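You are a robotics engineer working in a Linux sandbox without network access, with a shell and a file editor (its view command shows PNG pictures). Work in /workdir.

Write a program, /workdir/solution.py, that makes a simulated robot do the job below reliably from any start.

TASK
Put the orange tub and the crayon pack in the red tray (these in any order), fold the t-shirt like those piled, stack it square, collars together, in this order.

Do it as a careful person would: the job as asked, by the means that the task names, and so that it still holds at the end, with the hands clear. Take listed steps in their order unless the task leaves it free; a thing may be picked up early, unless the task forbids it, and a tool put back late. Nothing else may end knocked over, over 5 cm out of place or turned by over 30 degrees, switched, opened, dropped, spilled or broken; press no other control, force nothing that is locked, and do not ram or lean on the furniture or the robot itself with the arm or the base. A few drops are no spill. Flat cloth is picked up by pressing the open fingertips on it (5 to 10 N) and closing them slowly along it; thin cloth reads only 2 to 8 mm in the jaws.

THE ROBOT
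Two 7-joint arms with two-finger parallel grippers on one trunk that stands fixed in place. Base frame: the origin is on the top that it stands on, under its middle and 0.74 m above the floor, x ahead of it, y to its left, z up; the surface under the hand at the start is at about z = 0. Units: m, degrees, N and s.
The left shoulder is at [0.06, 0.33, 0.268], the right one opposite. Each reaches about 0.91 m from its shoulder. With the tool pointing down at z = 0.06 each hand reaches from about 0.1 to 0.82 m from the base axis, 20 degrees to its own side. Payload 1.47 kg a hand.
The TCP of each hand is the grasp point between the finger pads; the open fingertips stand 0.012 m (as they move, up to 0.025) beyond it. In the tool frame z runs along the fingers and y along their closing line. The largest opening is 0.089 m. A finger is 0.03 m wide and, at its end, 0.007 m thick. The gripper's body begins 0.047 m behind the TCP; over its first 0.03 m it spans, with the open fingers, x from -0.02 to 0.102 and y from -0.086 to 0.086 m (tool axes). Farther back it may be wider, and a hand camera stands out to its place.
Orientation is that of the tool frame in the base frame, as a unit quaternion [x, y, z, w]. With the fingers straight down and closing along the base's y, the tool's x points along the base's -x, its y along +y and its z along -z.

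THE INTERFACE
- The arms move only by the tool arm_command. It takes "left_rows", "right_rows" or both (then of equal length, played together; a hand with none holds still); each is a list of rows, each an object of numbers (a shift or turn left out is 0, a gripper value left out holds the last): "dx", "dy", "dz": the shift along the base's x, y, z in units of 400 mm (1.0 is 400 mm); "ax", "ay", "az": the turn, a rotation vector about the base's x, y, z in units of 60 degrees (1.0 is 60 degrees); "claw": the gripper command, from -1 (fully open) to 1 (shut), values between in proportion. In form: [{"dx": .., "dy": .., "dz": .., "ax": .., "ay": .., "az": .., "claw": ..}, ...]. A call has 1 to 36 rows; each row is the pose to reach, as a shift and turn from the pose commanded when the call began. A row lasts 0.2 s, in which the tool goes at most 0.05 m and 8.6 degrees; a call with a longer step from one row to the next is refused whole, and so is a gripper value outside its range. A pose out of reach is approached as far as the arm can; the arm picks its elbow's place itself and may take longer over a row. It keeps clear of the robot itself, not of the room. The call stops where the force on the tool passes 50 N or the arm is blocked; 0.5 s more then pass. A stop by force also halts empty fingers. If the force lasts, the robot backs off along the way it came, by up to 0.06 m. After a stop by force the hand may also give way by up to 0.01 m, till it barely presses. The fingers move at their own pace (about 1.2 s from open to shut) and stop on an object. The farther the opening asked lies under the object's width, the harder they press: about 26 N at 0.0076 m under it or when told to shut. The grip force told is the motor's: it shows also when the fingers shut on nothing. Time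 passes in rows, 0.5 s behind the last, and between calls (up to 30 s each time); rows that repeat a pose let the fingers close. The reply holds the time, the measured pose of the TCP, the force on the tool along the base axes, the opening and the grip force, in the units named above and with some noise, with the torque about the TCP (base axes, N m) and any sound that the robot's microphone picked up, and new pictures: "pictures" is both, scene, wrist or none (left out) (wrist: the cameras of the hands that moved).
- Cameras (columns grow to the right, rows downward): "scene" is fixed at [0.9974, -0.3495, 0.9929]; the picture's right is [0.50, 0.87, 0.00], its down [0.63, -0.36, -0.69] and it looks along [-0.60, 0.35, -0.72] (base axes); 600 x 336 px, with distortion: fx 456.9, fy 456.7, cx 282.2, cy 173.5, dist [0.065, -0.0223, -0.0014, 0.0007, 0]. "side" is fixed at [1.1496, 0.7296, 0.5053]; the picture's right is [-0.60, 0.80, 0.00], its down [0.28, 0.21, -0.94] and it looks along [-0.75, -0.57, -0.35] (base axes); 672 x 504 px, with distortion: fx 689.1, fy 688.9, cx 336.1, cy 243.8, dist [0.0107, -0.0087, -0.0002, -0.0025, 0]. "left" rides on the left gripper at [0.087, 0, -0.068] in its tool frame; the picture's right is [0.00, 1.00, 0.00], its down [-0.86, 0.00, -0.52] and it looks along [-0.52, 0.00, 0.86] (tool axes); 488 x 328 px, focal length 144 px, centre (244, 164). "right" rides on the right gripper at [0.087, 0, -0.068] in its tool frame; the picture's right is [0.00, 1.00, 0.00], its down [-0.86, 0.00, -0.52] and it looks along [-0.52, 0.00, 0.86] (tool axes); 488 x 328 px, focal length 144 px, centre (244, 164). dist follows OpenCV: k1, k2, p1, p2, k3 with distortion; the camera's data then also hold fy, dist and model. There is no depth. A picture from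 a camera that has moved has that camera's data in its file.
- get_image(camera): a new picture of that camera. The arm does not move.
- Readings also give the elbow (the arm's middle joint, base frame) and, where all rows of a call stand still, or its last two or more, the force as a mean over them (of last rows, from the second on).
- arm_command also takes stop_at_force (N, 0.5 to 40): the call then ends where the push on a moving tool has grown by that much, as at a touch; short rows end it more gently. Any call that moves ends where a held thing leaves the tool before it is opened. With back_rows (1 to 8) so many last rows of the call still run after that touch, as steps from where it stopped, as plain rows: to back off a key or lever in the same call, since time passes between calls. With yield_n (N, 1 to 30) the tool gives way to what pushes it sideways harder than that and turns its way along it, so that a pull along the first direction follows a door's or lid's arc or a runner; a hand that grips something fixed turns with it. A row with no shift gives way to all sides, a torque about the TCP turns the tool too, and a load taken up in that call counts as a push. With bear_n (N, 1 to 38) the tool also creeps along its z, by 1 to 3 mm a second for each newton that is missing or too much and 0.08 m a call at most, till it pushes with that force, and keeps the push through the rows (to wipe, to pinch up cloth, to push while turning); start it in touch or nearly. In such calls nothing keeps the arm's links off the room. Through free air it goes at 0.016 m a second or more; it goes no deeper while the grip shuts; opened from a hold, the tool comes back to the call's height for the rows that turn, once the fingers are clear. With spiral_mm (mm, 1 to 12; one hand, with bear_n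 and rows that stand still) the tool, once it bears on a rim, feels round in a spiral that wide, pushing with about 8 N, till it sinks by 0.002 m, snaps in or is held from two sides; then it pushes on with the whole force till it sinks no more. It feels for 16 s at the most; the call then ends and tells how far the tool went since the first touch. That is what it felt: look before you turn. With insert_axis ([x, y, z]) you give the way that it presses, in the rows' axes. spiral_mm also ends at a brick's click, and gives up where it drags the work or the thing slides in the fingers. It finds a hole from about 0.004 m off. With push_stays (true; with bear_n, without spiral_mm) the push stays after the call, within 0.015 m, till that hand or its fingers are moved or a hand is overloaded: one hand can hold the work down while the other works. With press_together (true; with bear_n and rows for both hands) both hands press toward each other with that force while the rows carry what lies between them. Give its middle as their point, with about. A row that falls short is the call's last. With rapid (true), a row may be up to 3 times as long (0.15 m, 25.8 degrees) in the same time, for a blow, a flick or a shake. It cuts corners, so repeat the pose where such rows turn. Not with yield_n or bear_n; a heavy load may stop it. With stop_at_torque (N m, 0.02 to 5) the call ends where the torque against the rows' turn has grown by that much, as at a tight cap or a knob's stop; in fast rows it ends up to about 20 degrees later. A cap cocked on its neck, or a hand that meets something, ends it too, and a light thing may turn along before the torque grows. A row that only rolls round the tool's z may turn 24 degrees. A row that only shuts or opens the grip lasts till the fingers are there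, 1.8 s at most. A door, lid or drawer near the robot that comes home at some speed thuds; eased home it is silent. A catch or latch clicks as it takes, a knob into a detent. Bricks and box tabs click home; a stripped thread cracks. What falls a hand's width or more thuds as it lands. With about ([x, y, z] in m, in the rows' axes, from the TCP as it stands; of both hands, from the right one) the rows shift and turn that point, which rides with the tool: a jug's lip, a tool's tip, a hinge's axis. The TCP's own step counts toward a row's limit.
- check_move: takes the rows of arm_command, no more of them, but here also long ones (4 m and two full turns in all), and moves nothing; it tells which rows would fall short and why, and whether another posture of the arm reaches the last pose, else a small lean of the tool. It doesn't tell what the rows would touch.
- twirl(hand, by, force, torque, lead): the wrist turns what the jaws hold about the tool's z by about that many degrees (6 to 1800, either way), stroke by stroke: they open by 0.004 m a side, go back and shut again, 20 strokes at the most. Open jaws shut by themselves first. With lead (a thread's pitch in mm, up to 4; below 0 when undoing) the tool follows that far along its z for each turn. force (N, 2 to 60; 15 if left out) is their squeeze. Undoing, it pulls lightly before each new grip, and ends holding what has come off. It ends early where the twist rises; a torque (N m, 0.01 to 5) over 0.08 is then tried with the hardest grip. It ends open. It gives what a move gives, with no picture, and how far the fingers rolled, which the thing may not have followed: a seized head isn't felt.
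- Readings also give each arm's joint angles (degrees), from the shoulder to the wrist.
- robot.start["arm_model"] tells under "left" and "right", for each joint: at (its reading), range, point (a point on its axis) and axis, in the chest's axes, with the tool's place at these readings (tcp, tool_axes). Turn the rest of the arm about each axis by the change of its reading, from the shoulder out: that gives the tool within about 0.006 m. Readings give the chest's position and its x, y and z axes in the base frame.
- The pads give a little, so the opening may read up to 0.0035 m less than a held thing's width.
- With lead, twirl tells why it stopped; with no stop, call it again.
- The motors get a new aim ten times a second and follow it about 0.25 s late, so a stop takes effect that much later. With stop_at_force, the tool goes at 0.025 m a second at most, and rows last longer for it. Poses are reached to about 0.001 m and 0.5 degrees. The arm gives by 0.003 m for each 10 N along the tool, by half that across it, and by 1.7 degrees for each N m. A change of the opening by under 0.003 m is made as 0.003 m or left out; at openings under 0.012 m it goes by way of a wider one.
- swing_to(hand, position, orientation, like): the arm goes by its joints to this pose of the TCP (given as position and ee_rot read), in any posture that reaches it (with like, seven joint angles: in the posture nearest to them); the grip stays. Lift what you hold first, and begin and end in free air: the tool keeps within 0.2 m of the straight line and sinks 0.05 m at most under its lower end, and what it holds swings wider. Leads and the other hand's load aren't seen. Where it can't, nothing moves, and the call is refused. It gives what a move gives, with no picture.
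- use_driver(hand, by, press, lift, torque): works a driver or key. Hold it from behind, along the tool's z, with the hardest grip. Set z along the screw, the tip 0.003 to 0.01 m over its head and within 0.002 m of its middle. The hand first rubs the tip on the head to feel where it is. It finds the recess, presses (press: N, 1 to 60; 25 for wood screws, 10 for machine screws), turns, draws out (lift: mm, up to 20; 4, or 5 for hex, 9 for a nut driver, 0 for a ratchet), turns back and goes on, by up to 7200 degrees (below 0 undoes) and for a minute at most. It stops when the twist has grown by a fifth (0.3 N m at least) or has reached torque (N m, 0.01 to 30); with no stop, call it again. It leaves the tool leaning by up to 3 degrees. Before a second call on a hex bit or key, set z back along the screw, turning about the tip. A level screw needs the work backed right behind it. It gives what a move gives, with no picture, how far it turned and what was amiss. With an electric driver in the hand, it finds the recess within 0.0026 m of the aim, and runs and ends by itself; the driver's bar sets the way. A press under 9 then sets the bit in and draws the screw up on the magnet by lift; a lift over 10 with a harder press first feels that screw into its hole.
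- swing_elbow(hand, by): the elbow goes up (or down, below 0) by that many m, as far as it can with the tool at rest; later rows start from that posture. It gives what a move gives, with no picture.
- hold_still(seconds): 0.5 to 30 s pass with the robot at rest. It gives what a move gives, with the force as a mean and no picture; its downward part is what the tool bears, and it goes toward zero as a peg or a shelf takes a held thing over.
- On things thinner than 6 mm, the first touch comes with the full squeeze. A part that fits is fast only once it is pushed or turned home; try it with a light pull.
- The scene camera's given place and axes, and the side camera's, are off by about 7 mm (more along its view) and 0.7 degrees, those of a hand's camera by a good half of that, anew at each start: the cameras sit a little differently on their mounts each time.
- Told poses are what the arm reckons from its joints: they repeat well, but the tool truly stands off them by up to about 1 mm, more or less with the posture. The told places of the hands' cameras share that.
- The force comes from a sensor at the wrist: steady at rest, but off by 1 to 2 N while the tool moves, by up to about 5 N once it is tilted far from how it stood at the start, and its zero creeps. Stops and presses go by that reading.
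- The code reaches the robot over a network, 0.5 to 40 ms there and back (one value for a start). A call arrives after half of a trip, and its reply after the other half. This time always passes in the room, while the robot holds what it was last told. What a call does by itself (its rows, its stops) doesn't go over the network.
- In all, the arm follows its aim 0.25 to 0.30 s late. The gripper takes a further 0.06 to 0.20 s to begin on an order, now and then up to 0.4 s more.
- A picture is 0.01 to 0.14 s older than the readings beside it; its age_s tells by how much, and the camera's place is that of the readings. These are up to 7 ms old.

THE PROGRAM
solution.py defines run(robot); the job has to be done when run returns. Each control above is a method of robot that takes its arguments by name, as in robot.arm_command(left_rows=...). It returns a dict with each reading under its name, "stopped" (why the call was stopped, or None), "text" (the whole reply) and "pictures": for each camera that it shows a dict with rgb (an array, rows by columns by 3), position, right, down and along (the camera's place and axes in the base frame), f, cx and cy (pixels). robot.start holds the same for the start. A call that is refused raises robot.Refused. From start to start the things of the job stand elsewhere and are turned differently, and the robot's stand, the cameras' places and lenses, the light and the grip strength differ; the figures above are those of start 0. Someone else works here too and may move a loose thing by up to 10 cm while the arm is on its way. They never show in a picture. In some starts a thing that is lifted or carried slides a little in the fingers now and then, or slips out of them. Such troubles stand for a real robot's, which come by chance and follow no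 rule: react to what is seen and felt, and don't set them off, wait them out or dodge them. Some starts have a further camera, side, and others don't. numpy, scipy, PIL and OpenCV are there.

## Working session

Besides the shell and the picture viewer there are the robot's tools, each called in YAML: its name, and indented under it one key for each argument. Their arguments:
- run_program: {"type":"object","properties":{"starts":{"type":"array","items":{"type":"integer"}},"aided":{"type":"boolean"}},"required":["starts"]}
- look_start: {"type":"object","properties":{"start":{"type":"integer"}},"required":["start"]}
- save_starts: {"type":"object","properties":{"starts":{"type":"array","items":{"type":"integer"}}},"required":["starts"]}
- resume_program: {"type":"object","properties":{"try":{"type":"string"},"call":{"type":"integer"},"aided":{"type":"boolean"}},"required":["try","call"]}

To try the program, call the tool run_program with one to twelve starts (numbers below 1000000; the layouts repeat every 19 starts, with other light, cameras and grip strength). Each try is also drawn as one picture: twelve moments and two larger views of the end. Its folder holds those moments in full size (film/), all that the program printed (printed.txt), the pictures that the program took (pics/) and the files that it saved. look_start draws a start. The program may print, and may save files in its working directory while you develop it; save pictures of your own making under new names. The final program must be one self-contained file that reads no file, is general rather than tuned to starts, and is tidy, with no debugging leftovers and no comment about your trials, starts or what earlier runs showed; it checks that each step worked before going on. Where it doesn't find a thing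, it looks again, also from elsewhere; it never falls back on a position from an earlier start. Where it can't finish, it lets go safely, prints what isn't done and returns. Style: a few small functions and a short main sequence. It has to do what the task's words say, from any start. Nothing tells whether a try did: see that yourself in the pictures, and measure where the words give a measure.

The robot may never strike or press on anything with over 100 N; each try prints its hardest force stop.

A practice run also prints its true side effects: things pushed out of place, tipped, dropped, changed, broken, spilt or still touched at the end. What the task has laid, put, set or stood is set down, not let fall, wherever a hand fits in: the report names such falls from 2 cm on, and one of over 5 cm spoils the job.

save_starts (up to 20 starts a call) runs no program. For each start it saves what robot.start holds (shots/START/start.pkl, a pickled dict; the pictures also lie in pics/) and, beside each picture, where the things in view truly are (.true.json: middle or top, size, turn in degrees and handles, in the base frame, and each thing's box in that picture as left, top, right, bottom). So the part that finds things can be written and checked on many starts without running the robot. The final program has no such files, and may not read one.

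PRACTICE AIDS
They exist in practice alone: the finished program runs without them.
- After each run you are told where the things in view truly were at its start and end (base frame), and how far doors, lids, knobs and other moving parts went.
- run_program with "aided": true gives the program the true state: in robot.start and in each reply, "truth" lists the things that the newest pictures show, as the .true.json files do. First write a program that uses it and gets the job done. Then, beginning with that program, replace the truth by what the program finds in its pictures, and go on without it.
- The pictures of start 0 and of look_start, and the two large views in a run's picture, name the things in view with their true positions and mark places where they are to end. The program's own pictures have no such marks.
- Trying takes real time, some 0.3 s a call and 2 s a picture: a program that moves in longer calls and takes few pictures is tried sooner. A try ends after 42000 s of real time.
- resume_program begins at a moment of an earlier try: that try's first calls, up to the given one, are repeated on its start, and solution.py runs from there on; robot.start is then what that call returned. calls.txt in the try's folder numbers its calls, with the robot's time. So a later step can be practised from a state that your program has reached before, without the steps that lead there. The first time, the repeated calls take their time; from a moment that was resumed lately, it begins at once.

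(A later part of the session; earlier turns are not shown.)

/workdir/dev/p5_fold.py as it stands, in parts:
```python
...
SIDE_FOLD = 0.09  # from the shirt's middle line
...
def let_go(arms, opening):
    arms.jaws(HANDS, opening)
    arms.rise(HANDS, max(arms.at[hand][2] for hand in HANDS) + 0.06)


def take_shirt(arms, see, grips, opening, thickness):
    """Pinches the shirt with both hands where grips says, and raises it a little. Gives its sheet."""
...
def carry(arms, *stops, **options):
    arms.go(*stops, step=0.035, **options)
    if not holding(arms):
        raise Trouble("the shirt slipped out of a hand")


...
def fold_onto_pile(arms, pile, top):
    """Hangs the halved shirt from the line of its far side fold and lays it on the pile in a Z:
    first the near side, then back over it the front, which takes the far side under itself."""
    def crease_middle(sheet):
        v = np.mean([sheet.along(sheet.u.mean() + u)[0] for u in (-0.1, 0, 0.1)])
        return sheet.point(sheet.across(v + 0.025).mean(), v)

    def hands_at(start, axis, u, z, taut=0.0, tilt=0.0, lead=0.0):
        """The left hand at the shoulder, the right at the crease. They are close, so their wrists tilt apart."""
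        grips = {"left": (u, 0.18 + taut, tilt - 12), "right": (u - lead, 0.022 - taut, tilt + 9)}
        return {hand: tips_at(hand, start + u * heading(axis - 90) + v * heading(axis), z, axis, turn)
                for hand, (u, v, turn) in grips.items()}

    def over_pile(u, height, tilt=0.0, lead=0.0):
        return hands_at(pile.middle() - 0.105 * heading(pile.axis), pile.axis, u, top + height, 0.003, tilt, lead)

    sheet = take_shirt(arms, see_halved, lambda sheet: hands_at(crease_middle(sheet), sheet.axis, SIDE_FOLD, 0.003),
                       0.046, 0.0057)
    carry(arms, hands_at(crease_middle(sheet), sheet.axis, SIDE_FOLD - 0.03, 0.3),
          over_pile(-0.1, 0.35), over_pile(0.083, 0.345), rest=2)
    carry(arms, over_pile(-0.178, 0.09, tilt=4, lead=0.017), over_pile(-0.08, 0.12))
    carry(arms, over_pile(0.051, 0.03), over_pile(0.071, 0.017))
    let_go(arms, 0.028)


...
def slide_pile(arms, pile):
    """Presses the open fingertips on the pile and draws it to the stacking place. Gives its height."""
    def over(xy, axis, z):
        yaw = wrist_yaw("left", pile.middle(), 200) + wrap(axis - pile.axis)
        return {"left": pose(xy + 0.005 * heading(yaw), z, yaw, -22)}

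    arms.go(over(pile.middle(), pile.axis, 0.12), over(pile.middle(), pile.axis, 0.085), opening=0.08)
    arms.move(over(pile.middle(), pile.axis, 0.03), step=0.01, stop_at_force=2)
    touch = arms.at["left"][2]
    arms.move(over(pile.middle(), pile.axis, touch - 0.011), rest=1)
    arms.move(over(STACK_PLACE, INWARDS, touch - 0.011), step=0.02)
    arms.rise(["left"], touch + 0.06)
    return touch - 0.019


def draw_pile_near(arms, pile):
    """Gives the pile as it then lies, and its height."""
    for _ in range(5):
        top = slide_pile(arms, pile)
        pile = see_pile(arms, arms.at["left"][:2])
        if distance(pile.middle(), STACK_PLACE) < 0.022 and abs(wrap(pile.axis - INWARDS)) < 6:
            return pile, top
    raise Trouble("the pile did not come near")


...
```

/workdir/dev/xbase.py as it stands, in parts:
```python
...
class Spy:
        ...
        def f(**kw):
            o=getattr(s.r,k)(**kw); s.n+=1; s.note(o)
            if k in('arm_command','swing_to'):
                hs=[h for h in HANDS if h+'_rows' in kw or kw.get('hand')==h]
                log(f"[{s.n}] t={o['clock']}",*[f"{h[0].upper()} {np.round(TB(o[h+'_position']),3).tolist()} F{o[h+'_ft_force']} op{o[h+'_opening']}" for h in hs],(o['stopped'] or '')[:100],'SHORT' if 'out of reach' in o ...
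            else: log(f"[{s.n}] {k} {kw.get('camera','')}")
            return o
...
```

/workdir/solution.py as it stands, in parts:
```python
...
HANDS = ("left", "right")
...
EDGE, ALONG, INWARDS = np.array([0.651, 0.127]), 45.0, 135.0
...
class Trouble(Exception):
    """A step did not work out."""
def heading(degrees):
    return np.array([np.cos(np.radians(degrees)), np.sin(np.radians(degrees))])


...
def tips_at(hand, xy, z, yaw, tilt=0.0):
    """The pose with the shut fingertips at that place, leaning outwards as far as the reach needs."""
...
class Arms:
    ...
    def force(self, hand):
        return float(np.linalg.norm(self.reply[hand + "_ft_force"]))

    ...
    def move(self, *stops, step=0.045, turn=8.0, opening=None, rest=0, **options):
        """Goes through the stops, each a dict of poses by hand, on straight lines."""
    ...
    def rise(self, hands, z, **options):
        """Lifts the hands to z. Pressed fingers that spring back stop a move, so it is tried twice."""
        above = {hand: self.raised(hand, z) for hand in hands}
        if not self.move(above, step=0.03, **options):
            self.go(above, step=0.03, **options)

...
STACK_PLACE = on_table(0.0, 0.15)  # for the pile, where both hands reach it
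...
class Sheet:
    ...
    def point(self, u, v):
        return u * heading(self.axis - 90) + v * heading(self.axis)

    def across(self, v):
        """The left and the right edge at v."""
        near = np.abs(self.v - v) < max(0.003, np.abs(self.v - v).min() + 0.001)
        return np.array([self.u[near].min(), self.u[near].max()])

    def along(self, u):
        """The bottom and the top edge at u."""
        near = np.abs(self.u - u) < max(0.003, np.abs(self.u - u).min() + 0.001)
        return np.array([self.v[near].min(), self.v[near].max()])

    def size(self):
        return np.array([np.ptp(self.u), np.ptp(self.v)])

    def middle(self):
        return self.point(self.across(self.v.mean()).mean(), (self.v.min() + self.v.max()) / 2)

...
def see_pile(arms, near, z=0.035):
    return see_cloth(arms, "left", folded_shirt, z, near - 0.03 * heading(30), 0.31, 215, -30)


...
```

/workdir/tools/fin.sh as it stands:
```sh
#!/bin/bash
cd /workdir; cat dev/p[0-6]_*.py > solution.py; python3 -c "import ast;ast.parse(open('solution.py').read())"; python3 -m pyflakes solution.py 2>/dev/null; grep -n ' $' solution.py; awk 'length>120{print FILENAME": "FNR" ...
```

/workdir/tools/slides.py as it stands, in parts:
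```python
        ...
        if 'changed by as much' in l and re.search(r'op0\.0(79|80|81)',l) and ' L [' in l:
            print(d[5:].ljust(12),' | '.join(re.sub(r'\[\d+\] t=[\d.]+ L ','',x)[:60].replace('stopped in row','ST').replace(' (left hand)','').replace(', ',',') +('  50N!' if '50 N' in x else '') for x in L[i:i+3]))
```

```bash
cd /workdir; for s in 42 61 28 4 54 47; do echo == $s; grep SLIDE runs/031_start$s/log.txt | sed 's/SLIDE //; s/True/T/g; s/False/F/g; s/\.0,/,/g; s/\.0\]/]/g; s/stopped in row//; s/(left hand)://' | cut -c1-150; grep PRESS runs/031_start$s/log.txt | awk '{print $2,$3,$4}' | sort | uniq -c | tr '\n' ';'; echo; done
```

```text
== 42
0 dig 0.016 T T 11.3 [-3, 0.3, 9.4] rel [1, -13, 3] [-8, -11, 3] off [1, 2] 46.0 
1 dig 0.011 T T 6.2 [1.8, 1.7, 5.8] rel [-8, -11, 3] [-6, -12, 2] off [2, 0] 47.0 
2 dig 0.011 T T 7.6 [-2.9, -1.2, 6.9] rel [-6, -12, 2] [-8, -11, 2] off [-1, 0] 45.0 
3 dig 0.011 T T 7.1 [2.1, 1.9, 5.9] rel [-8, -11, 2] [-8, -10, 2] off [1, 1] 45.0 
4 dig 0.011 T T 6.4 [-3, -1.6, 6.6] rel [-8, -10, 2] [-8, -11, 2] off [-1, -0] 45.0 
5 dig 0.018 T T 12.9 [7.1, 5.2, 19.7] rel [-8, -11, 2] [-9, -11, 3] off [-1, 2] 45.0 
6 dig 0.018 T T 13.4 [-6.1, -4.5, 19] rel [-9, -11, 3] [-9, -11, 2] off [-2, -1] 44.0 
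7 dig 0.018 T T 10.9 [6.7, 4.9, 18.5] rel [-9, -11, 2] [-8, -10, 3] off [-2, 2] 45.0 
8 dig 0.018 T T 14.7 [-3.9, -3.3, 18.8] rel [-8, -10, 3] [-8, -11, 2] off [-3, -0] 45.0 
9 dig 0.026 T F 17.3 [-3.1, -1.5, 6.6] rel [-8, -11, 2] [-8, -11, 3] off [15, -1] 45.0  6  the arm was blocked; the comma
10 dig 0.026 T T 21.7 [-6.4, -5.6, 29.5] rel [-8, -11, 3] [-7, -11, 2] off [-4, 1] 46.0 
11 dig 0.026 T F 19.4 [-3.1, -1, 6.3] rel [-7, -11, 2] [-8, -11, 3] off [14, -0] 46.0  6  the arm was blocked; the comma
12 dig 0.026 T T 22.2 [-9.7, -7.2, 30.9] rel [-8, -11, 3] [-8, -11, 3] off [-4, 1] 45.0 
13 bear 14 T T 10.7 [6.4, 5.9, 21.2] rel [-8, -11, 3] [-8, -11, 3] off [4, -0] 45.0 
14 bear 14 T T 10.4 [-2.3, -1.8, 6.4] rel [-8, -11, 3] [-7, -11, 3] off [-4, 0] 45.0 
15 bear 14 T T 9.8 [6.7, 5.5, 21.1] rel [-7, -11, 3] [-7, -11, 3] off [3, -0] 45.0 
16 bear 14 T T 10.7 [-2.7, -1.7, 6.8] rel [-7, -11, 3] [-6, -13, 2] off [-3, 1] 45.0 
17 bear 4 T T 2.8 [3.6, 3.1, 8.9] rel [-6, -13, 2] [-2, -15, 3] off [10, 1] 50.0 
18 bear 4 T T 2.6 [-0.5, -0.3, 0.7] rel [-2, -15, 3] [-2, -15, 3] off [-64, 4] 50.0 
19 bear 4 T T 3.0 [1.6, 1.8, 5.2] rel [-2, -15, 3] [-7, -13, 2] off [3, -1] 45.0 
20 bear 4 T T 2.8 [-0.5, -0.5, 1.5] rel [-7, -13, 2] [-9, -12, 2] off [-73, 2] 43.0 
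     20 0.003 0.018 True;      1 0.045 0.011 False;     19 0.045 0.011 True;
== 61
0 dig 0.016 T T 10.9 [-3.9, -1.1, 9.6] rel [1, -13, 3] [-8, -11, 2] off [1, 2] 45.0 
1 dig 0.011 T T 6.4 [2.3, 0.8, 5.8] rel [-8, -11, 2] [-8, -11, 2] off [-0, -0] 45.0 
2 dig 0.011 T T 6.6 [-2.4, -1.9, 6.2] rel [-8, -11, 2] [-8, -11, 3] off [-1, 0] 46.0 
3 dig 0.011 T T 6.5 [3.2, 1, 5.9] rel [-8, -11, 3] [-9, -11, 3] off [-0, -0] 45.0 
4 dig 0.011 T T 6.7 [-2, -1.3, 6.4] rel [-9, -11, 3] [-9, -11, 2] off [-1, -0] 45.0 
5 dig 0.018 T T 12.5 [7, 4.5, 19.8] rel [-9, -11, 2] [-9, -11, 2] off [-1, 2] 44.0 
6 dig 0.018 T T 14.0 [-6, -5.5, 19.1] rel [-9, -11, 2] [-9, -11, 2] off [-3, -0] 45.0 
7 dig 0.018 T T 12.3 [7.2, 5.1, 20.3] rel [-9, -11, 2] [-8, -11, 3] off [-0, 3] 45.0 
8 dig 0.018 T T 14.4 [-5.9, -5.8, 18.7] rel [-8, -11, 3] [-9, -11, 3] off [-3, 1] 45.0 
9 dig 0.026 T F 20.3 [-2.7, -2.1, 7.5] rel [-9, -11, 3] [-11, -11, 3] off [17, 0] 44.0  6  the arm was blocked; the comma
10 dig 0.026 T F 20.1 [-0.3, 0, 5.5] rel [-11, -11, 3] [-8, -11, 2] off [1, -8] 44.0  5  the arm was blocked; the comma
11 dig 0.026 T F 17.5 [-1.4, -1.2, 6.2] rel [-8, -11, 2] [-8, -11, 3] off [13, -1] 45.0  6  the arm was blocked; the comma
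12 dig 0.026 T F 21.3 [-2.1, -0.2, 6] rel [-8, -11, 3] [-8, -11, 2] off [1, -8] 45.0  5  the arm was blocked; the comma
13 bear 14 T T 9.8 [8, 4.4, 22] rel [-8, -11, 2] [-7, -11, 3] off [4, -0] 46.0 
14 bear 14 T F 9.3 [0.3, -1, 3.1] rel [-7, -11, 3] [-6, -11, 3] off [-11, 3] 46.0  5  the held thing left the tool; 
15 bear 14 T T 8.6 [7.3, 5.7, 21.7] rel [-6, -11, 3] [-6, -12, 3] off [3, -1] 46.0 
16 bear 14 T F 9.9 [-0.8, -0.9, 2.4] rel [-6, -12, 3] [-6, -12, 2] off [-4, 0] 44.0  6  the held thing left the tool; 
17 bear 4 T T 2.7 [2.7, 1.6, 10.5] rel [-6, -12, 2] [-4, -13, 3] off [7, 0] 47.0 
18 bear 4 T T 2.8 [-0.2, -0.4, 2.1] rel [-4, -13, 3] [3, -16, 3] off [-47, -0] 54.0 
19 bear 4 T T 2.7 [2.5, 0.9, 6.3] rel [3, -16, 3] [-5, -13, 3] off [6, -1] 46.0 
20 bear 4 T T 2.6 [-0.2, 0.1, 1.9] rel [-5, -13, 3] [2, -15, 3] off [-37, 2] 52.0 
     20 0.003 0.018 True;      6 0.045 0.011 False;     14 0.045 0.011 True;
== 28
0 dig 0.016 T F 14.1 [-2.1, -1.5, 3.6] rel [-8, -6, 3] [-11, -8, 3] off [-24, 90] 30.0  3  the held thing left the tool; 
1 dig 0.011 T T 6.5 [0.8, 2, 5.3] rel [-11, -8, 3] [-9, -11, 3] off [-0, 1] 44.0 
2 dig 0.011 T T 6.9 [-2.7, -1.5, 6.1] rel [-9, -11, 3] [-8, -11, 3] off [0, 1] 45.0 
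3 dig 0.011 T T 7.0 [1.9, 0.7, 5.3] rel [-8, -11, 3] [-8, -10, 3] off [0, 0] 45.0 
4 dig 0.011 T T 7.7 [-3.4, -2.1, 6.4] rel [-8, -10, 3] [-8, -11, 3] off [0, -2] 45.0 
5 dig 0.018 T T 12.0 [6.2, 4.9, 19.8] rel [-8, -11, 3] [-8, -11, 2] off [-2, 1] 44.0 
6 dig 0.018 T T 14.7 [-7, -5.2, 19.9] rel [-8, -11, 2] [-8, -11, 2] off [-4, -1] 45.0 
7 dig 0.018 T T 13.8 [4.8, 4.8, 19.9] rel [-8, -11, 2] [-7, -11, 2] off [-2, 1] 45.0 
8 dig 0.018 T T 15.4 [-5.9, -6, 20.2] rel [-7, -11, 2] [-8, -11, 3] off [-2, -1] 45.0 
9 dig 0.026 T F 20.1 [-2.4, -1.4, 4.8] rel [-8, -11, 3] [-9, -11, 2] off [15, -2] 44.0  6  the arm was blocked; the comma
10 dig 0.026 T T 22.1 [-8.7, -9.2, 32.8] rel [-9, -11, 2] [-7, -11, 3] off [-4, 3] 46.0 
11 dig 0.026 T F 19.2 [-3.2, -1.5, 6.9] rel [-7, -11, 3] [-8, -11, 2] off [15, 2] 44.0  6  the arm was blocked; the comma
12 dig 0.026 T F 21.8 [-3.1, -0.1, 5.2] rel [-8, -11, 2] [-6, -11, 3] off [-1, -9] 46.0  5  the arm was blocked; the comma
13 bear 14 T F 10.0 [-2, -1.2, 3.2] rel [-6, -11, 3] [-7, -11, 3] off [17, -4] 46.0  6  the held thing left the tool; 
14 bear 14 T T 10.8 [-3, -2.1, 7.1] rel [-7, -11, 3] [-6, -12, 3] off [-3, 1] 45.0 
15 bear 14 T T 10.2 [6.2, 5.4, 22.2] rel [-6, -12, 3] [-8, -12, 2] off [3, -1] 44.0 
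16 bear 14 T T 9.5 [-2.3, -2.5, 5.9] rel [-8, -12, 2] [-6, -13, 3] off [-5, 2] 46.0 
17 bear 4 T T 2.1 [2.5, 2.2, 8.8] rel [-6, -13, 3] [-8, -12, 3] off [7, -1] 44.0 
18 bear 4 T T 2.7 [-0.7, -0.3, 0.4] rel [-8, -12, 3] [-6, -12, 3] off [-80, 0] 45.0 
19 bear 4 T T 2.8 [1.9, 0.4, 4.1] rel [-6, -12, 3] [-6, -12, 3] off [3, -0] 46.0 
20 bear 4 T T 2.8 [-0.5, -0.5, -0.1] rel [-6, -12, 3] [-4, -14, 3] off [-81, 2] 48.0 
     20 0.003 0.018 True;      3 0.045 0.011 False;     17 0.045 0.011 True;
== 4
0 dig 0.016 T T 10.4 [-4, -0.9, 9.4] rel [1, -13, 3] [-8, -11, 3] off [0, 3] 46.0 
1 dig 0.011 T T 5.7 [2.8, 1.8, 5.6] rel [-8, -11, 3] [-8, -11, 2] off [1, -0] 45.0 
2 dig 0.011 T T 6.7 [-2.8, -1.4, 7.1] rel [-8, -11, 2] [-8, -11, 2] off [-1, 0] 45.0 
3 dig 0.011 T T 6.2 [2.9, 1.2, 5.2] rel [-8, -11, 2] [-8, -10, 3] off [0, 0] 45.0 
4 dig 0.011 T T 6.2 [-2.7, -1.1, 6.2] rel [-8, -10, 3] [-8, -11, 3] off [-1, -2] 45.0 
5 dig 0.018 T T 12.1 [7, 5.5, 19.5] rel [-8, -11, 3] [-10, -11, 3] off [-1, 3] 44.0 
6 dig 0.018 T T 13.6 [-3.7, -3.2, 19] rel [-10, -11, 3] [-7, -11, 2] off [-1, 1] 45.0 
7 dig 0.018 T T 12.0 [7.2, 5.6, 19.5] rel [-7, -11, 2] [-8, -11, 3] off [-2, 2] 45.0 
8 dig 0.018 T T 14.3 [-2.6, -3.8, 18.3] rel [-8, -11, 3] [-8, -11, 3] off [-3, -0] 45.0 
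9 dig 0.026 T F 18.9 [-2.8, -1.4, 5.5] rel [-8, -11, 3] [-9, -11, 3] off [15, -1] 44.0  6  the arm was blocked; the comma
10 dig 0.026 T T 20.2 [-10.1, -8.4, 32] rel [-9, -11, 3] [-8, -11, 2] off [-4, 1] 44.0 
11 dig 0.026 T F 16.7 [-2.4, -1.3, 6] rel [-8, -11, 2] [-7, -11, 2] off [13, 0] 45.0  6  the arm was blocked; the comma
12 dig 0.026 T T 21.8 [-9.3, -8, 30.8] rel [-7, -11, 2] [-8, -12, 2] off [-4, 1] 45.0 
13 bear 14 T T 9.8 [7.2, 5.8, 22] rel [-8, -12, 2] [-6, -12, 3] off [5, 0] 45.0 
14 bear 14 T T 9.7 [-2.2, -1.8, 6.5] rel [-6, -12, 3] [-6, -12, 3] off [-5, 2] 45.0 
15 bear 14 T T 10.2 [7.5, 5.9, 21.5] rel [-6, -12, 3] [-6, -13, 3] off [5, 0] 45.0 
16 bear 14 T T 11.3 [-2.8, -1.8, 6.3] rel [-6, -13, 3] [-6, -13, 3] off [-6, 1] 45.0 
17 bear 4 T T 2.7 [3.8, 2.4, 9.4] rel [-6, -13, 3] [-6, -12, 2] off [7, -0] 44.0 
18 bear 4 T T 2.4 [-1.6, -1, 3.6] rel [-6, -12, 2] [0, -16, 3] off [-44, -0] 50.0 
19 bear 4 T T 2.8 [2.6, 1.9, 6.6] rel [0, -16, 3] [-6, -13, 3] off [6, -1] 45.0 
20 bear 4 T T 2.9 [-0.1, -0.3, 1.6] rel [-6, -13, 3] [-3, -13, 3] off [-59, 4] 47.0 
     20 0.003 0.018 True;      1 0.045 0.011 False;     19 0.045 0.011 True;
== 54
0 dig 0.016 T T 12.1 [-3.5, 1.2, 10.3] rel [-15, -9, 3] [-9, -11, 2] off [-1, 2] 44.0 
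1 dig 0.011 T T 6.8 [1.5, 1.9, 6.6] rel [-9, -11, 2] [-9, -11, 2] off [0, 0] 45.0 
2 dig 0.011 T T 7.6 [-2.7, -1.2, 7.4] rel [-9, -11, 2] [-8, -11, 3] off [-1, -1] 46.0 
3 dig 0.011 T T 6.6 [0.8, 1.6, 6.1] rel [-8, -11, 3] [-8, -11, 3] off [-0, 1] 45.0 
4 dig 0.011 T T 7.3 [-3, -1.8, 7.2] rel [-8, -11, 3] [-8, -11, 2] off [-1, -0] 45.0 
5 dig 0.018 T T 13.4 [5.8, 5.1, 20.3] rel [-8, -11, 2] [-9, -11, 2] off [-2, 3] 44.0 
6 dig 0.018 T T 15.7 [-6.6, -4.9, 20] rel [-9, -11, 2] [-8, -11, 2] off [-3, -0] 45.0 
7 dig 0.018 T T 12.3 [3.4, 4.3, 19.9] rel [-8, -11, 2] [-8, -11, 2] off [-1, 2] 45.0 
8 dig 0.018 T T 15.3 [-7.3, -5.4, 20.3] rel [-8, -11, 2] [-8, -11, 2] off [-3, 1] 45.0 
9 dig 0.026 T F 19.3 [-3.8, -1.3, 7.2] rel [-8, -11, 2] [-8, -11, 2] off [16, 0] 45.0  6  the arm was blocked; the comma
10 dig 0.026 T T 20.7 [-9.7, -8.2, 31.8] rel [-8, -11, 2] [-8, -11, 3] off [-5, 0] 46.0 
11 dig 0.026 T F 19.8 [-3.4, -1.1, 7] rel [-8, -11, 3] [-8, -11, 2] off [16, 0] 44.0  6  the arm was blocked; the comma
12 dig 0.026 T T 21.8 [-10.8, -8.3, 31.5] rel [-8, -11, 2] [-7, -11, 3] off [-4, 1] 46.0 
13 bear 14 T T 10.2 [6.5, 5.3, 20.2] rel [-7, -11, 3] [-8, -11, 2] off [4, -0] 44.0 
14 bear 14 T T 10.4 [-3.6, -1, 6.9] rel [-8, -11, 2] [-6, -12, 3] off [-4, 1] 46.0 
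15 bear 14 T T 10.5 [6, 5.2, 20.9] rel [-6, -12, 3] [-7, -11, 3] off [5, 0] 44.0 
16 bear 14 T T 9.9 [-2.5, -1.5, 6.1] rel [-7, -11, 3] [-6, -12, 3] off [-4, 1] 45.0 
17 bear 4 T T 2.5 [0.9, 2.1, 9.7] rel [-6, -12, 3] [-3, -14, 2] off [9, 0] 48.0 
18 bear 4 T T 3.1 [0.7, 0.8, 1.4] rel [-3, -14, 2] [1, -14, 3] off [-60, -1] 53.0 
19 bear 4 T T 2.4 [1.4, 1.1, 5.9] rel [1, -14, 3] [-8, -12, 3] off [3, 0] 45.0 
20 bear 4 T T 3.0 [-0.3, -0.1, 1] rel [-8, -12, 3] [0, -14, 3] off [-59, 0] 52.0 
     20 0.003 0.018 True;     20 0.045 0.011 True;
== 47
0 dig 0.016 T T 12.7 [-2.9, 2.4, 9.6] rel [-8, -6, 3] [-10, -10, 2] off [-1, 2] 44.0 
1 dig 0.011 T T 6.3 [2.5, 2.6, 5.4] rel [-10, -10, 2] [-8, -11, 3] off [2, 0] 46.0 
2 dig 0.011 T T 7.1 [-2.6, -1.4, 6.8] rel [-8, -11, 3] [-9, -11, 3] off [-2, 0] 45.0 
3 dig 0.011 T T 6.4 [2.7, 2.5, 5.4] rel [-9, -11, 3] [-9, -11, 3] off [1, -0] 45.0 
4 dig 0.011 T T 6.4 [-2.5, -1.2, 6.8] rel [-9, -11, 3] [-8, -11, 3] off [-1, 0] 45.0 
5 dig 0.018 T T 12.8 [6.8, 6.3, 19.7] rel [-8, -11, 3] [-9, -11, 3] off [-2, 2] 45.0 
6 dig 0.018 T T 14.1 [-6, -4.9, 20.3] rel [-9, -11, 3] [-8, -11, 3] off [-4, 0] 45.0 
7 dig 0.018 T T 13.0 [5.8, 5.7, 19.2] rel [-8, -11, 3] [-8, -10, 2] off [-2, 3] 45.0 
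8 dig 0.018 T T 15.3 [-6.5, -4, 20.4] rel [-8, -10, 2] [-8, -10, 2] off [-2, 0] 45.0 
9 dig 0.026 T F 19.3 [-3, -0.7, 6.7] rel [-8, -10, 2] [-8, -11, 3] off [17, -0] 45.0  6  the arm was blocked; the comma
10 dig 0.026 T T 21.9 [-9.9, -7.2, 30.7] rel [-8, -11, 3] [-6, -11, 3] off [-4, 0] 46.0 
11 dig 0.026 T F 18.1 [-2.5, -0.7, 6.4] rel [-6, -11, 3] [-8, -11, 3] off [15, -0] 45.0  6  the arm was blocked; the comma
12 dig 0.026 T T 21.8 [-9.1, -6.7, 30.7] rel [-8, -11, 3] [-7, -11, 2] off [-3, 1] 45.0 
13 bear 14 T T 10.1 [7.1, 6.9, 21.8] rel [-7, -11, 2] [-6, -12, 3] off [4, -0] 46.0 
14 bear 14 T T 10.5 [-2.1, -1.3, 6.2] rel [-6, -12, 3] [-6, -12, 3] off [-5, 3] 46.0 
15 bear 14 T T 10.8 [6.7, 5.6, 21.4] rel [-6, -12, 3] [-6, -12, 3] off [5, 0] 45.0 
16 bear 14 T T 10.2 [-2.3, -1.2, 6.4] rel [-6, -12, 3] [-5, -12, 3] off [-3, 3] 46.0 
17 bear 4 T T 2.2 [3.8, 3.4, 10.4] rel [-5, -12, 3] [-7, -13, 3] off [6, -1] 45.0 
18 bear 4 T T 3.3 [-0.4, 0.3, 2.1] rel [-7, -13, 3] [4, -15, 3] off [-30, 3] 54.0 
19 bear 4 T T 2.6 [2.8, 2.7, 7.7] rel [4, -15, 3] [-6, -13, 3] off [6, -1] 46.0 
20 bear 4 T T 2.5 [-0.8, 0.1, 2.3] rel [-6, -13, 3] [5, -15, 3] off [-30, 4] 60.0 
     20 0.003 0.018 True;      1 0.045 0.011 False;     19 0.045 0.011 True;
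```

```bash
cd /workdir && grep -h -B1 "50 N" runs/031_*/log.txt | cut -c1-170 | grep -v '^--' | head -50; grep -h "PRESS.*False" runs/031_*/log.txt | head -1 | cut -c1-1600
```

```text
[182] t=267.9 L [0.334, 0.173, 0.062] F[-0.2, -0.3, 0.4] op0.0788 stopped in row 3 (left hand): the force on the tool changed by as much as was asked; the commanded p 
[183] t=269.0 L [0.335, 0.174, 0.058] F[-1.6, -0.4, 3.4] op0.0793 stopped in row 2 (left hand): the force on the tool passed its limit at 50 N (the readings are from  
PRESS 0.045 0.011 False 3.8 clock: 269.0 | left_position: [0.7654, 0.4868, 0.0582] | left_ee_rot: [0.966, 0.171, 0.19, -0.034] | left_ft_force: [-1.6, -0.4, 3.4] | left_t
[242] t=338.5 L [0.334, 0.174, 0.062] F[-0.7, -0.3, 0.7] op0.0788 stopped in row 3 (left hand): the force on the tool changed by as much as was asked; the commanded p 
[243] t=339.6 L [0.335, 0.173, 0.058] F[-1.9, -0.7, 4.1] op0.0793 stopped in row 2 (left hand): the force on the tool passed its limit at 50 N (the readings are from  
PRESS 0.045 0.011 False 4.6 clock: 339.6 | left_position: [0.7657, 0.4863, 0.0579] | left_ee_rot: [0.966, 0.17, 0.19, -0.033] | left_ft_force: [-1.9, -0.7, 4.1] | left_to
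[314] t=423.6 L [0.335, 0.174, 0.062] F[-0.4, -0.4, 0.3] op0.0788 stopped in row 3 (left hand): the force on the tool changed by as much as was asked; the commanded p 
[315] t=424.7 L [0.335, 0.173, 0.058] F[-2.1, -0.4, 3.3] op0.0793 stopped in row 2 (left hand): the force on the tool passed its limit at 50 N (the readings are from  
PRESS 0.045 0.011 False 3.9 clock: 424.7 | left_position: [0.7652, 0.4864, 0.0582] | left_ee_rot: [0.966, 0.17, 0.19, -0.034] | left_ft_force: [-2.1, -0.4, 3.3] | left_to
[295] t=384.4 L [0.356, 0.176, 0.061] F[0.0, -0.3, 0.1] op0.0794 stopped in row 3 (left hand): the force on the tool changed by as much as was asked; the commanded p 
[296] t=385.4 L [0.357, 0.175, 0.058] F[-1.9, -0.7, 3.5] op0.0797 stopped in row 2 (left hand): the force on the tool passed its limit at 50 N (the readings are from  
PRESS 0.045 0.011 False 4.0 clock: 385.4 | left_position: [0.7794, 0.5032, 0.0575] | left_ee_rot: [0.966, 0.171, 0.189, -0.033] | left_ft_force: [-1.9, -0.7, 3.5] | left_
[190] t=254.2 L [0.343, 0.174, 0.062] F[-0.4, 0.3, 0.4] op0.08 stopped in row 3 (left hand): the force on the tool changed by as much as was asked; the commanded p 
[191] t=255.2 L [0.343, 0.174, 0.058] F[-1.9, -0.3, 4.6] op0.0803 stopped in row 2 (left hand): the force on the tool passed its limit at 50 N (the readings are from  
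PRESS 0.045 0.011 False 5.0 clock: 255.2 | left_position: [0.771, 0.4924, 0.0582] | left_ee_rot: [0.966, 0.171, 0.189, -0.034] | left_ft_force: [-1.9, -0.3, 4.6] | left_t
[199] t=271.3 L [0.386, 0.176, 0.062] F[0.3, 0.6, -0.2] op0.0799 stopped in row 3 (left hand): the force on the tool changed by as much as was asked; the commanded p 
[200] t=272.4 L [0.386, 0.176, 0.058] F[-1.9, -0.3, 3.7] op0.0804 stopped in row 2 (left hand): the force on the tool passed its limit at 50 N (the readings are from  
PRESS 0.045 0.011 False 4.2 clock: 272.4 | left_position: [0.7999, 0.5245, 0.0579] | left_ee_rot: [0.966, 0.17, 0.191, -0.034] | left_ft_force: [-1.9, -0.3, 3.7] | left_t
[187] t=264.8 L [0.378, 0.174, 0.061] F[0.4, -0.2, 0.3] op0.0792 stopped in row 3 (left hand): the force on the tool changed by as much as was asked; the commanded p 
[188] t=265.9 L [0.378, 0.174, 0.058] F[0.4, -0.7, 3.2] op0.0792 stopped in row 2 (left hand): the force on the tool passed its limit at 50 N (the readings are from  
PRESS 0.045 0.011 False 3.3 clock: 265.9 | left_position: [0.7958, 0.5174, 0.0577] | left_ee_rot: [0.966, 0.17, 0.19, -0.033] | left_ft_force: [0.4, -0.7, 3.2] | left_tor
[196] t=275.3 L [0.378, 0.174, 0.061] F[0.4, -0.4, 0.3] op0.0792 stopped in row 3 (left hand): the force on the tool changed by as much as was asked; the commanded p 
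[197] t=276.3 L [0.379, 0.173, 0.057] F[-1.1, -0.7, 3.6] op0.0792 stopped in row 2 (left hand): the force on the tool passed its limit at 50 N (the readings are from  
PRESS 0.045 0.011 False 3.8 clock: 276.3 | left_position: [0.7962, 0.5174, 0.0571] | left_ee_rot: [0.967, 0.171, 0.188, -0.033] | left_ft_force: [-1.1, -0.7, 3.6] | left_
[205] t=285.5 L [0.378, 0.174, 0.061] F[0.4, -0.5, 0.4] op0.0792 stopped in row 3 (left hand): the force on the tool changed by as much as was asked; the commanded p 
[206] t=286.5 L [0.379, 0.173, 0.057] F[-0.6, -0.8, 3.2] op0.0792 stopped in row 2 (left hand): the force on the tool passed its limit at 50 N (the readings are from  
PRESS 0.045 0.011 False 3.4 clock: 286.5 | left_position: [0.7965, 0.5171, 0.0574] | left_ee_rot: [0.967, 0.171, 0.188, -0.033] | left_ft_force: [-0.6, -0.8, 3.2] | left_
[214] t=296.0 L [0.378, 0.174, 0.062] F[0.5, -0.5, 0.2] op0.0792 stopped in row 3 (left hand): the force on the tool changed by as much as was asked; the commanded p 
[215] t=297.0 L [0.379, 0.173, 0.058] F[-1.4, -0.8, 3.6] op0.0792 stopped in row 2 (left hand): the force on the tool passed its limit at 50 N (the readings are from  
PRESS 0.045 0.011 False 3.9 clock: 297.0 | left_position: [0.7962, 0.5173, 0.0575] | left_ee_rot: [0.966, 0.171, 0.189, -0.033] | left_ft_force: [-1.4, -0.8, 3.6] | left_
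[304] t=403.9 L [0.378, 0.174, 0.062] F[0.3, -0.3, 0.1] op0.0792 stopped in row 3 (left hand): the force on the tool changed by as much as was asked; the commanded p 
[305] t=404.9 L [0.378, 0.173, 0.057] F[-1.7, -0.9, 3.2] op0.0792 stopped in row 2 (left hand): the force on the tool passed its limit at 50 N (the readings are from  
PRESS 0.045 0.011 False 3.7 clock: 404.9 | left_position: [0.7958, 0.5171, 0.057] | left_ee_rot: [0.967, 0.17, 0.186, -0.033] | left_ft_force: [-1.7, -0.9, 3.2] | left_to
[313] t=414.2 L [0.378, 0.174, 0.061] F[0.1, -0.6, 0.7] op0.0792 stopped in row 3 (left hand): the force on the tool changed by as much as was asked; the commanded p 
[314] t=415.3 L [0.379, 0.173, 0.057] F[-1.7, -1.1, 4.0] op0.0792 stopped in row 2 (left hand): the force on the tool passed its limit at 50 N (the readings are from  
PRESS 0.045 0.011 False 4.5 clock: 415.3 | left_position: [0.7968, 0.5173, 0.057] | left_ee_rot: [0.967, 0.171, 0.186, -0.033] | left_ft_force: [-1.7, -1.1, 4.0] | left_t
PRESS 0.045 0.011 False 3.8 clock: 269.0 | left_position: [0.7654, 0.4868, 0.0582] | left_ee_rot: [0.966, 0.171, 0.19, -0.034] | left_ft_force: [-1.6, -0.4, 3.4] | left_torque: [-0.03, -0.01, -0.03] | left_opening: 0.0793 | left_grasp_force: 0.5 | left_joint angles: [-7.2, 47.8, -6.1, 83.9, 2.1, 26.6, 7.8] | left_elbow: [0.309, 0.3669, 0.4261] | right_position: [0.2699, -0.2498, 0.2497] | right_ee_rot: [0.766, 0.643, 0.001, -0.001] | right_ft_force: [-0.6, -0.1, -0.3] | right_torque: [0.02, -0.09, 0.01] | right_opening: 0.0889 | right_grasp_force: 0.1 | right_joint angles: [28.9, -53.3, -5.9, 154.0, -4.8, 79.2, -53.7] | right_elbow: [-0.1148, -0.4328, 0.4849] | left joints allow a turn about the tool's z of: [210.0, -200.0] | chest position: [0.0, -0.0002, 0.2679] | chest axes: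 [[1.0, 0.0, 0.0001], [0.0, 1.0, 0.0001], [-0.0001, -0.0001, 1.0]] | stops so far: 4, the hardest at 50 N | stopped in row 2 (left hand): the force on the tool passed its limit at 50 N (the readings are from after the stop); the commanded pose is now the measured one
```

```bash
cd /workdir && python3 - <<'E'
import glob,cv2,numpy as np
ims=[]
for s in (42,61,4):
    L=sorted(glob.glob(f'runs/029_start{s}/pics/*left.png'))
    row=[cv2.putText(cv2.resize(cv2.imread(f)[40:300,110:400],None,fx=2,fy=2,interpolation=cv2.INTER_CUBIC),f'{s} '+f[-12:-4],(5,20),0,0.6,(0,0,255),2) for f in L[-3:]]
    ims.append(np.hstack(row))
cv2.imwrite('out/c.png',np.vstack(ims[:2]))
E
```

```text
(no output)
```

View /workdir/out/c.png

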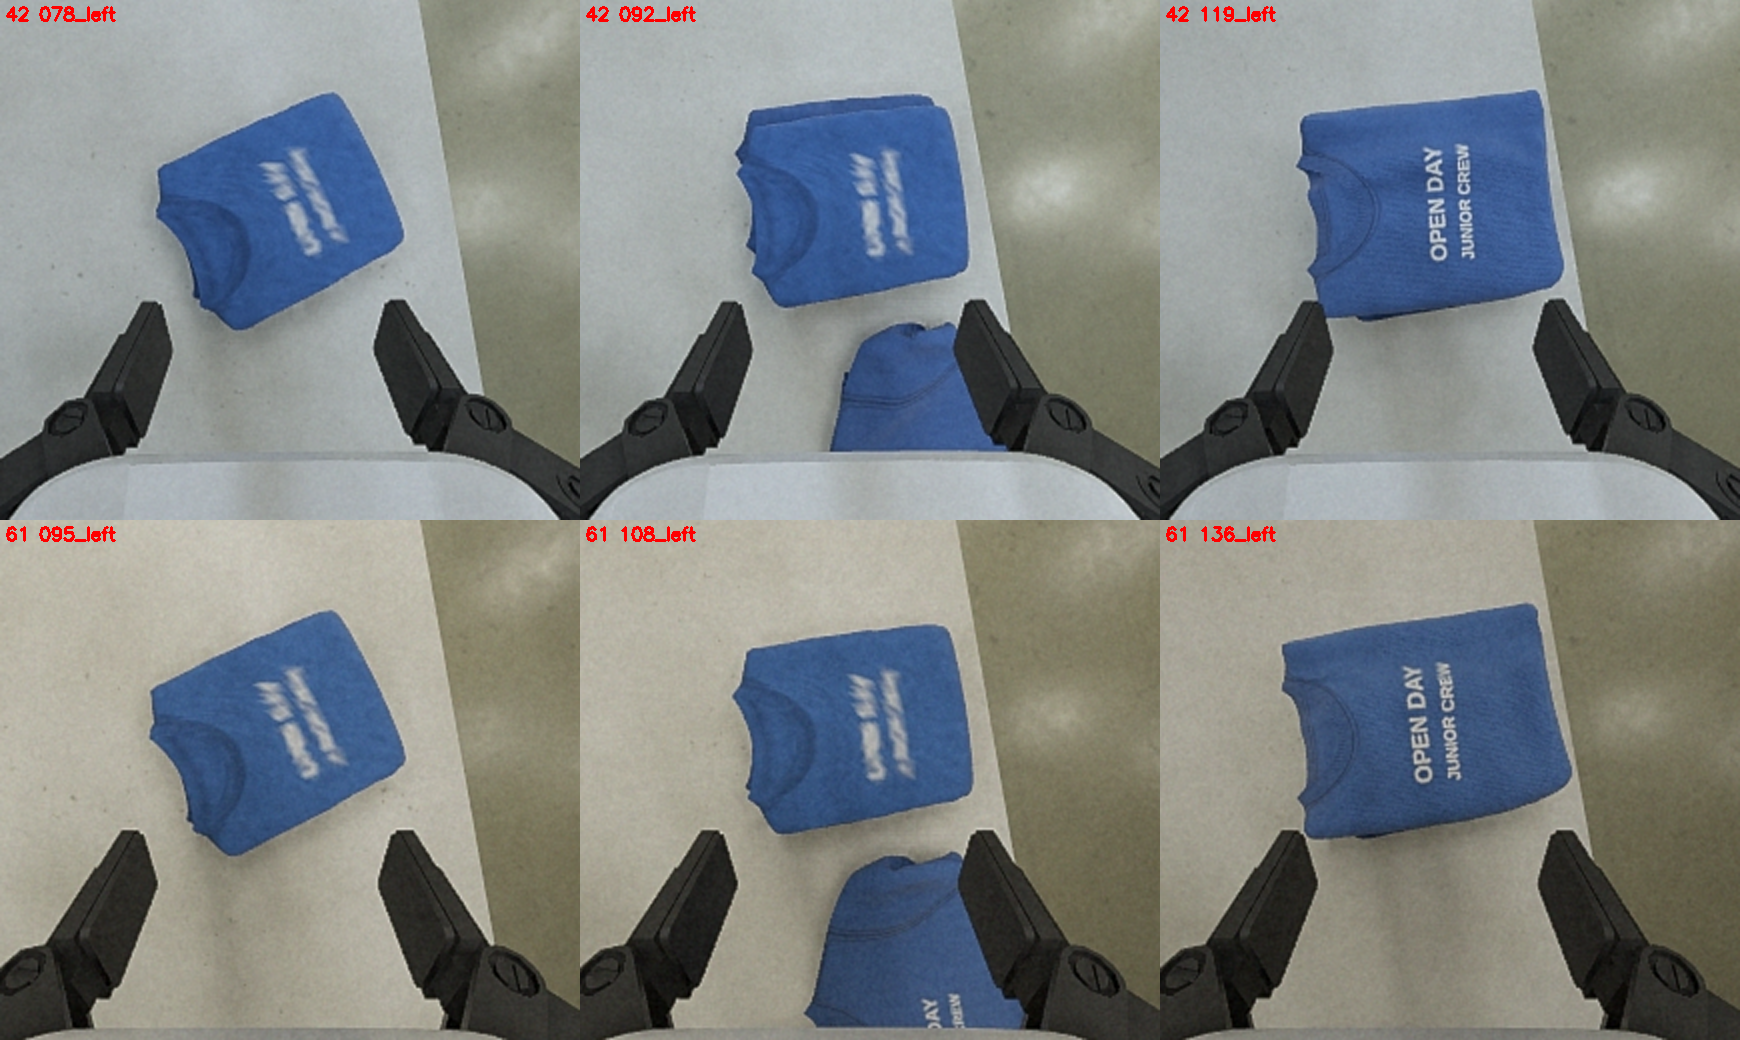

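```bash
cd /workdir && cp dev/p5_fold.py dev/old/p5_028.py && python3 - <<'E'
s=open('dev/p5_fold.py').read()
a=s.index('    def crease_middle(sheet):'); b=s.index('    let_go(arms, 0.028)')
s=s[:a]+'''    def between_grips(sheet, u=SIDE_FOLD):
        crease = np.mean([sheet.along(sheet.u.mean() + place)[0] for place in (-0.1, 0, 0.1)])
        return sheet.point(sheet.across(crease + 0.025).mean() + u, crease + 0.101)

    def hands_at(middle, axis, z, half=0.079, tilt=0.0):
        """The left hand at the shoulder, the right at the crease. They are close, so their wrists tilt apart."""
        return {hand: tips_at(hand, middle + v * heading(axis), z, axis, tilt + apart)
                for hand, v, apart in zip(HANDS, (half, -half), (-12, 9))}

    def over_pile(u, height, v=-0.004, turn=0.0, tilt=0.0):
        return hands_at(pile.middle() + pile.point(u, v), pile.axis - turn, top + height, 0.082, tilt)

    sheet = take_shirt(arms, see_halved, lambda sheet: hands_at(between_grips(sheet), sheet.axis, 0.003), 0.046, 0.0057)
    carry(arms, hands_at(between_grips(sheet, SIDE_FOLD - 0.03), sheet.axis, 0.3),
          over_pile(-0.1, 0.35), over_pile(0.083, 0.345), rest=2)
    carry(arms, over_pile(-0.191, 0.09, v=0.004, turn=16, tilt=4), over_pile(-0.08, 0.12, turn=5))
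    carry(arms, over_pile(0.051, 0.03), over_pile(0.071, 0.017))
'''+s[b:]
old=s[s.index('    arms.move(over(pile.middle(), pile.axis, touch - 0.011), rest=1)'):s.index('    arms.rise(["left"], touch + 0.06)')]
s=s.replace(old,'''    if arms.move(over(pile.middle(), pile.axis, touch - 0.016), step=0.003, rest=1) and arms.force("left") > 5:
        arms.move(over(STACK_PLACE, INWARDS, touch - 0.016), step=0.02)
''')
s=s.replace('''def draw_pile_near(arms, pile):
    """Gives the pile as it then lies, and its height."""
    for _ in range(5):
        top = slide_pile(arms, pile)
        pile = see_pile(arms, arms.at["left"][:2])
''','''def draw_pile_near(arms, home):
    """Gives the pile as it then lies, and its height."""
    pile = home
    for _ in range(6):
        top = slide_pile(arms, pile)
        pile = see_pile(arms, arms.at["left"][:2])
        if max(pile.size() - home.size()) > 0.04:
            raise Trouble("the pile has slid apart")
''')
open('dev/p5_fold.py','w').write(s)
E
tools/fin.sh; python3 tools/mock.py 2>&1 | tail -5; sed -n '/^def slide_pile/,/^def push_pile/p' solution.py
```

```text
  783  4379 36070 solution.py
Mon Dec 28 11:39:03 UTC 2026
calls 69 pics left 0
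def slide_pile(arms, pile):
    """Presses the open fingertips on the pile and draws it to the stacking place. Gives its height."""
    def over(xy, axis, z):
        yaw = wrist_yaw("left", pile.middle(), 200) + wrap(axis - pile.axis)
        return {"left": pose(xy + 0.005 * heading(yaw), z, yaw, -22)}

    arms.go(over(pile.middle(), pile.axis, 0.12), over(pile.middle(), pile.axis, 0.085), opening=0.08)
    arms.move(over(pile.middle(), pile.axis, 0.03), step=0.01, stop_at_force=2)
    touch = arms.at["left"][2]
    if arms.move(over(pile.middle(), pile.axis, touch - 0.016), step=0.003, rest=1) and arms.force("left") > 5:
        arms.move(over(STACK_PLACE, INWARDS, touch - 0.016), step=0.02)
    arms.rise(["left"], touch + 0.06)
    return touch - 0.019


def draw_pile_near(arms, home):
    """Gives the pile as it then lies, and its height."""
    pile = home
    for _ in range(6):
        top = slide_pile(arms, pile)
        pile = see_pile(arms, arms.at["left"][:2])
        if max(pile.size() - home.size()) > 0.04:
            raise Trouble("the pile has slid apart")
        if distance(pile.middle(), STACK_PLACE) < 0.022 and abs(wrap(pile.axis - INWARDS)) < 6:
            return pile, top
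    raise Trouble("the pile did not come near")


def push_pile(arms, start, start_way, end, end_way):
```

```bash
cd /workdir && for f in runs/031_*/log.txt; do awk '/left the tool/{n++; if(p) d++; p=1; next} /^\[/{p=0} END{print n, d+0}' $f; done; grep -h -A1 "left the tool" runs/031_*/log.txt | grep -B1 -A0 "left the tool" | cut -c1-110 | awk '/left the|held/{if(p)print prev "\n" $0; p=1; prev=$0; next}{p=0}' | head
```

```text
30 0
34 0
38 0
37 0
33 0
38 0
```

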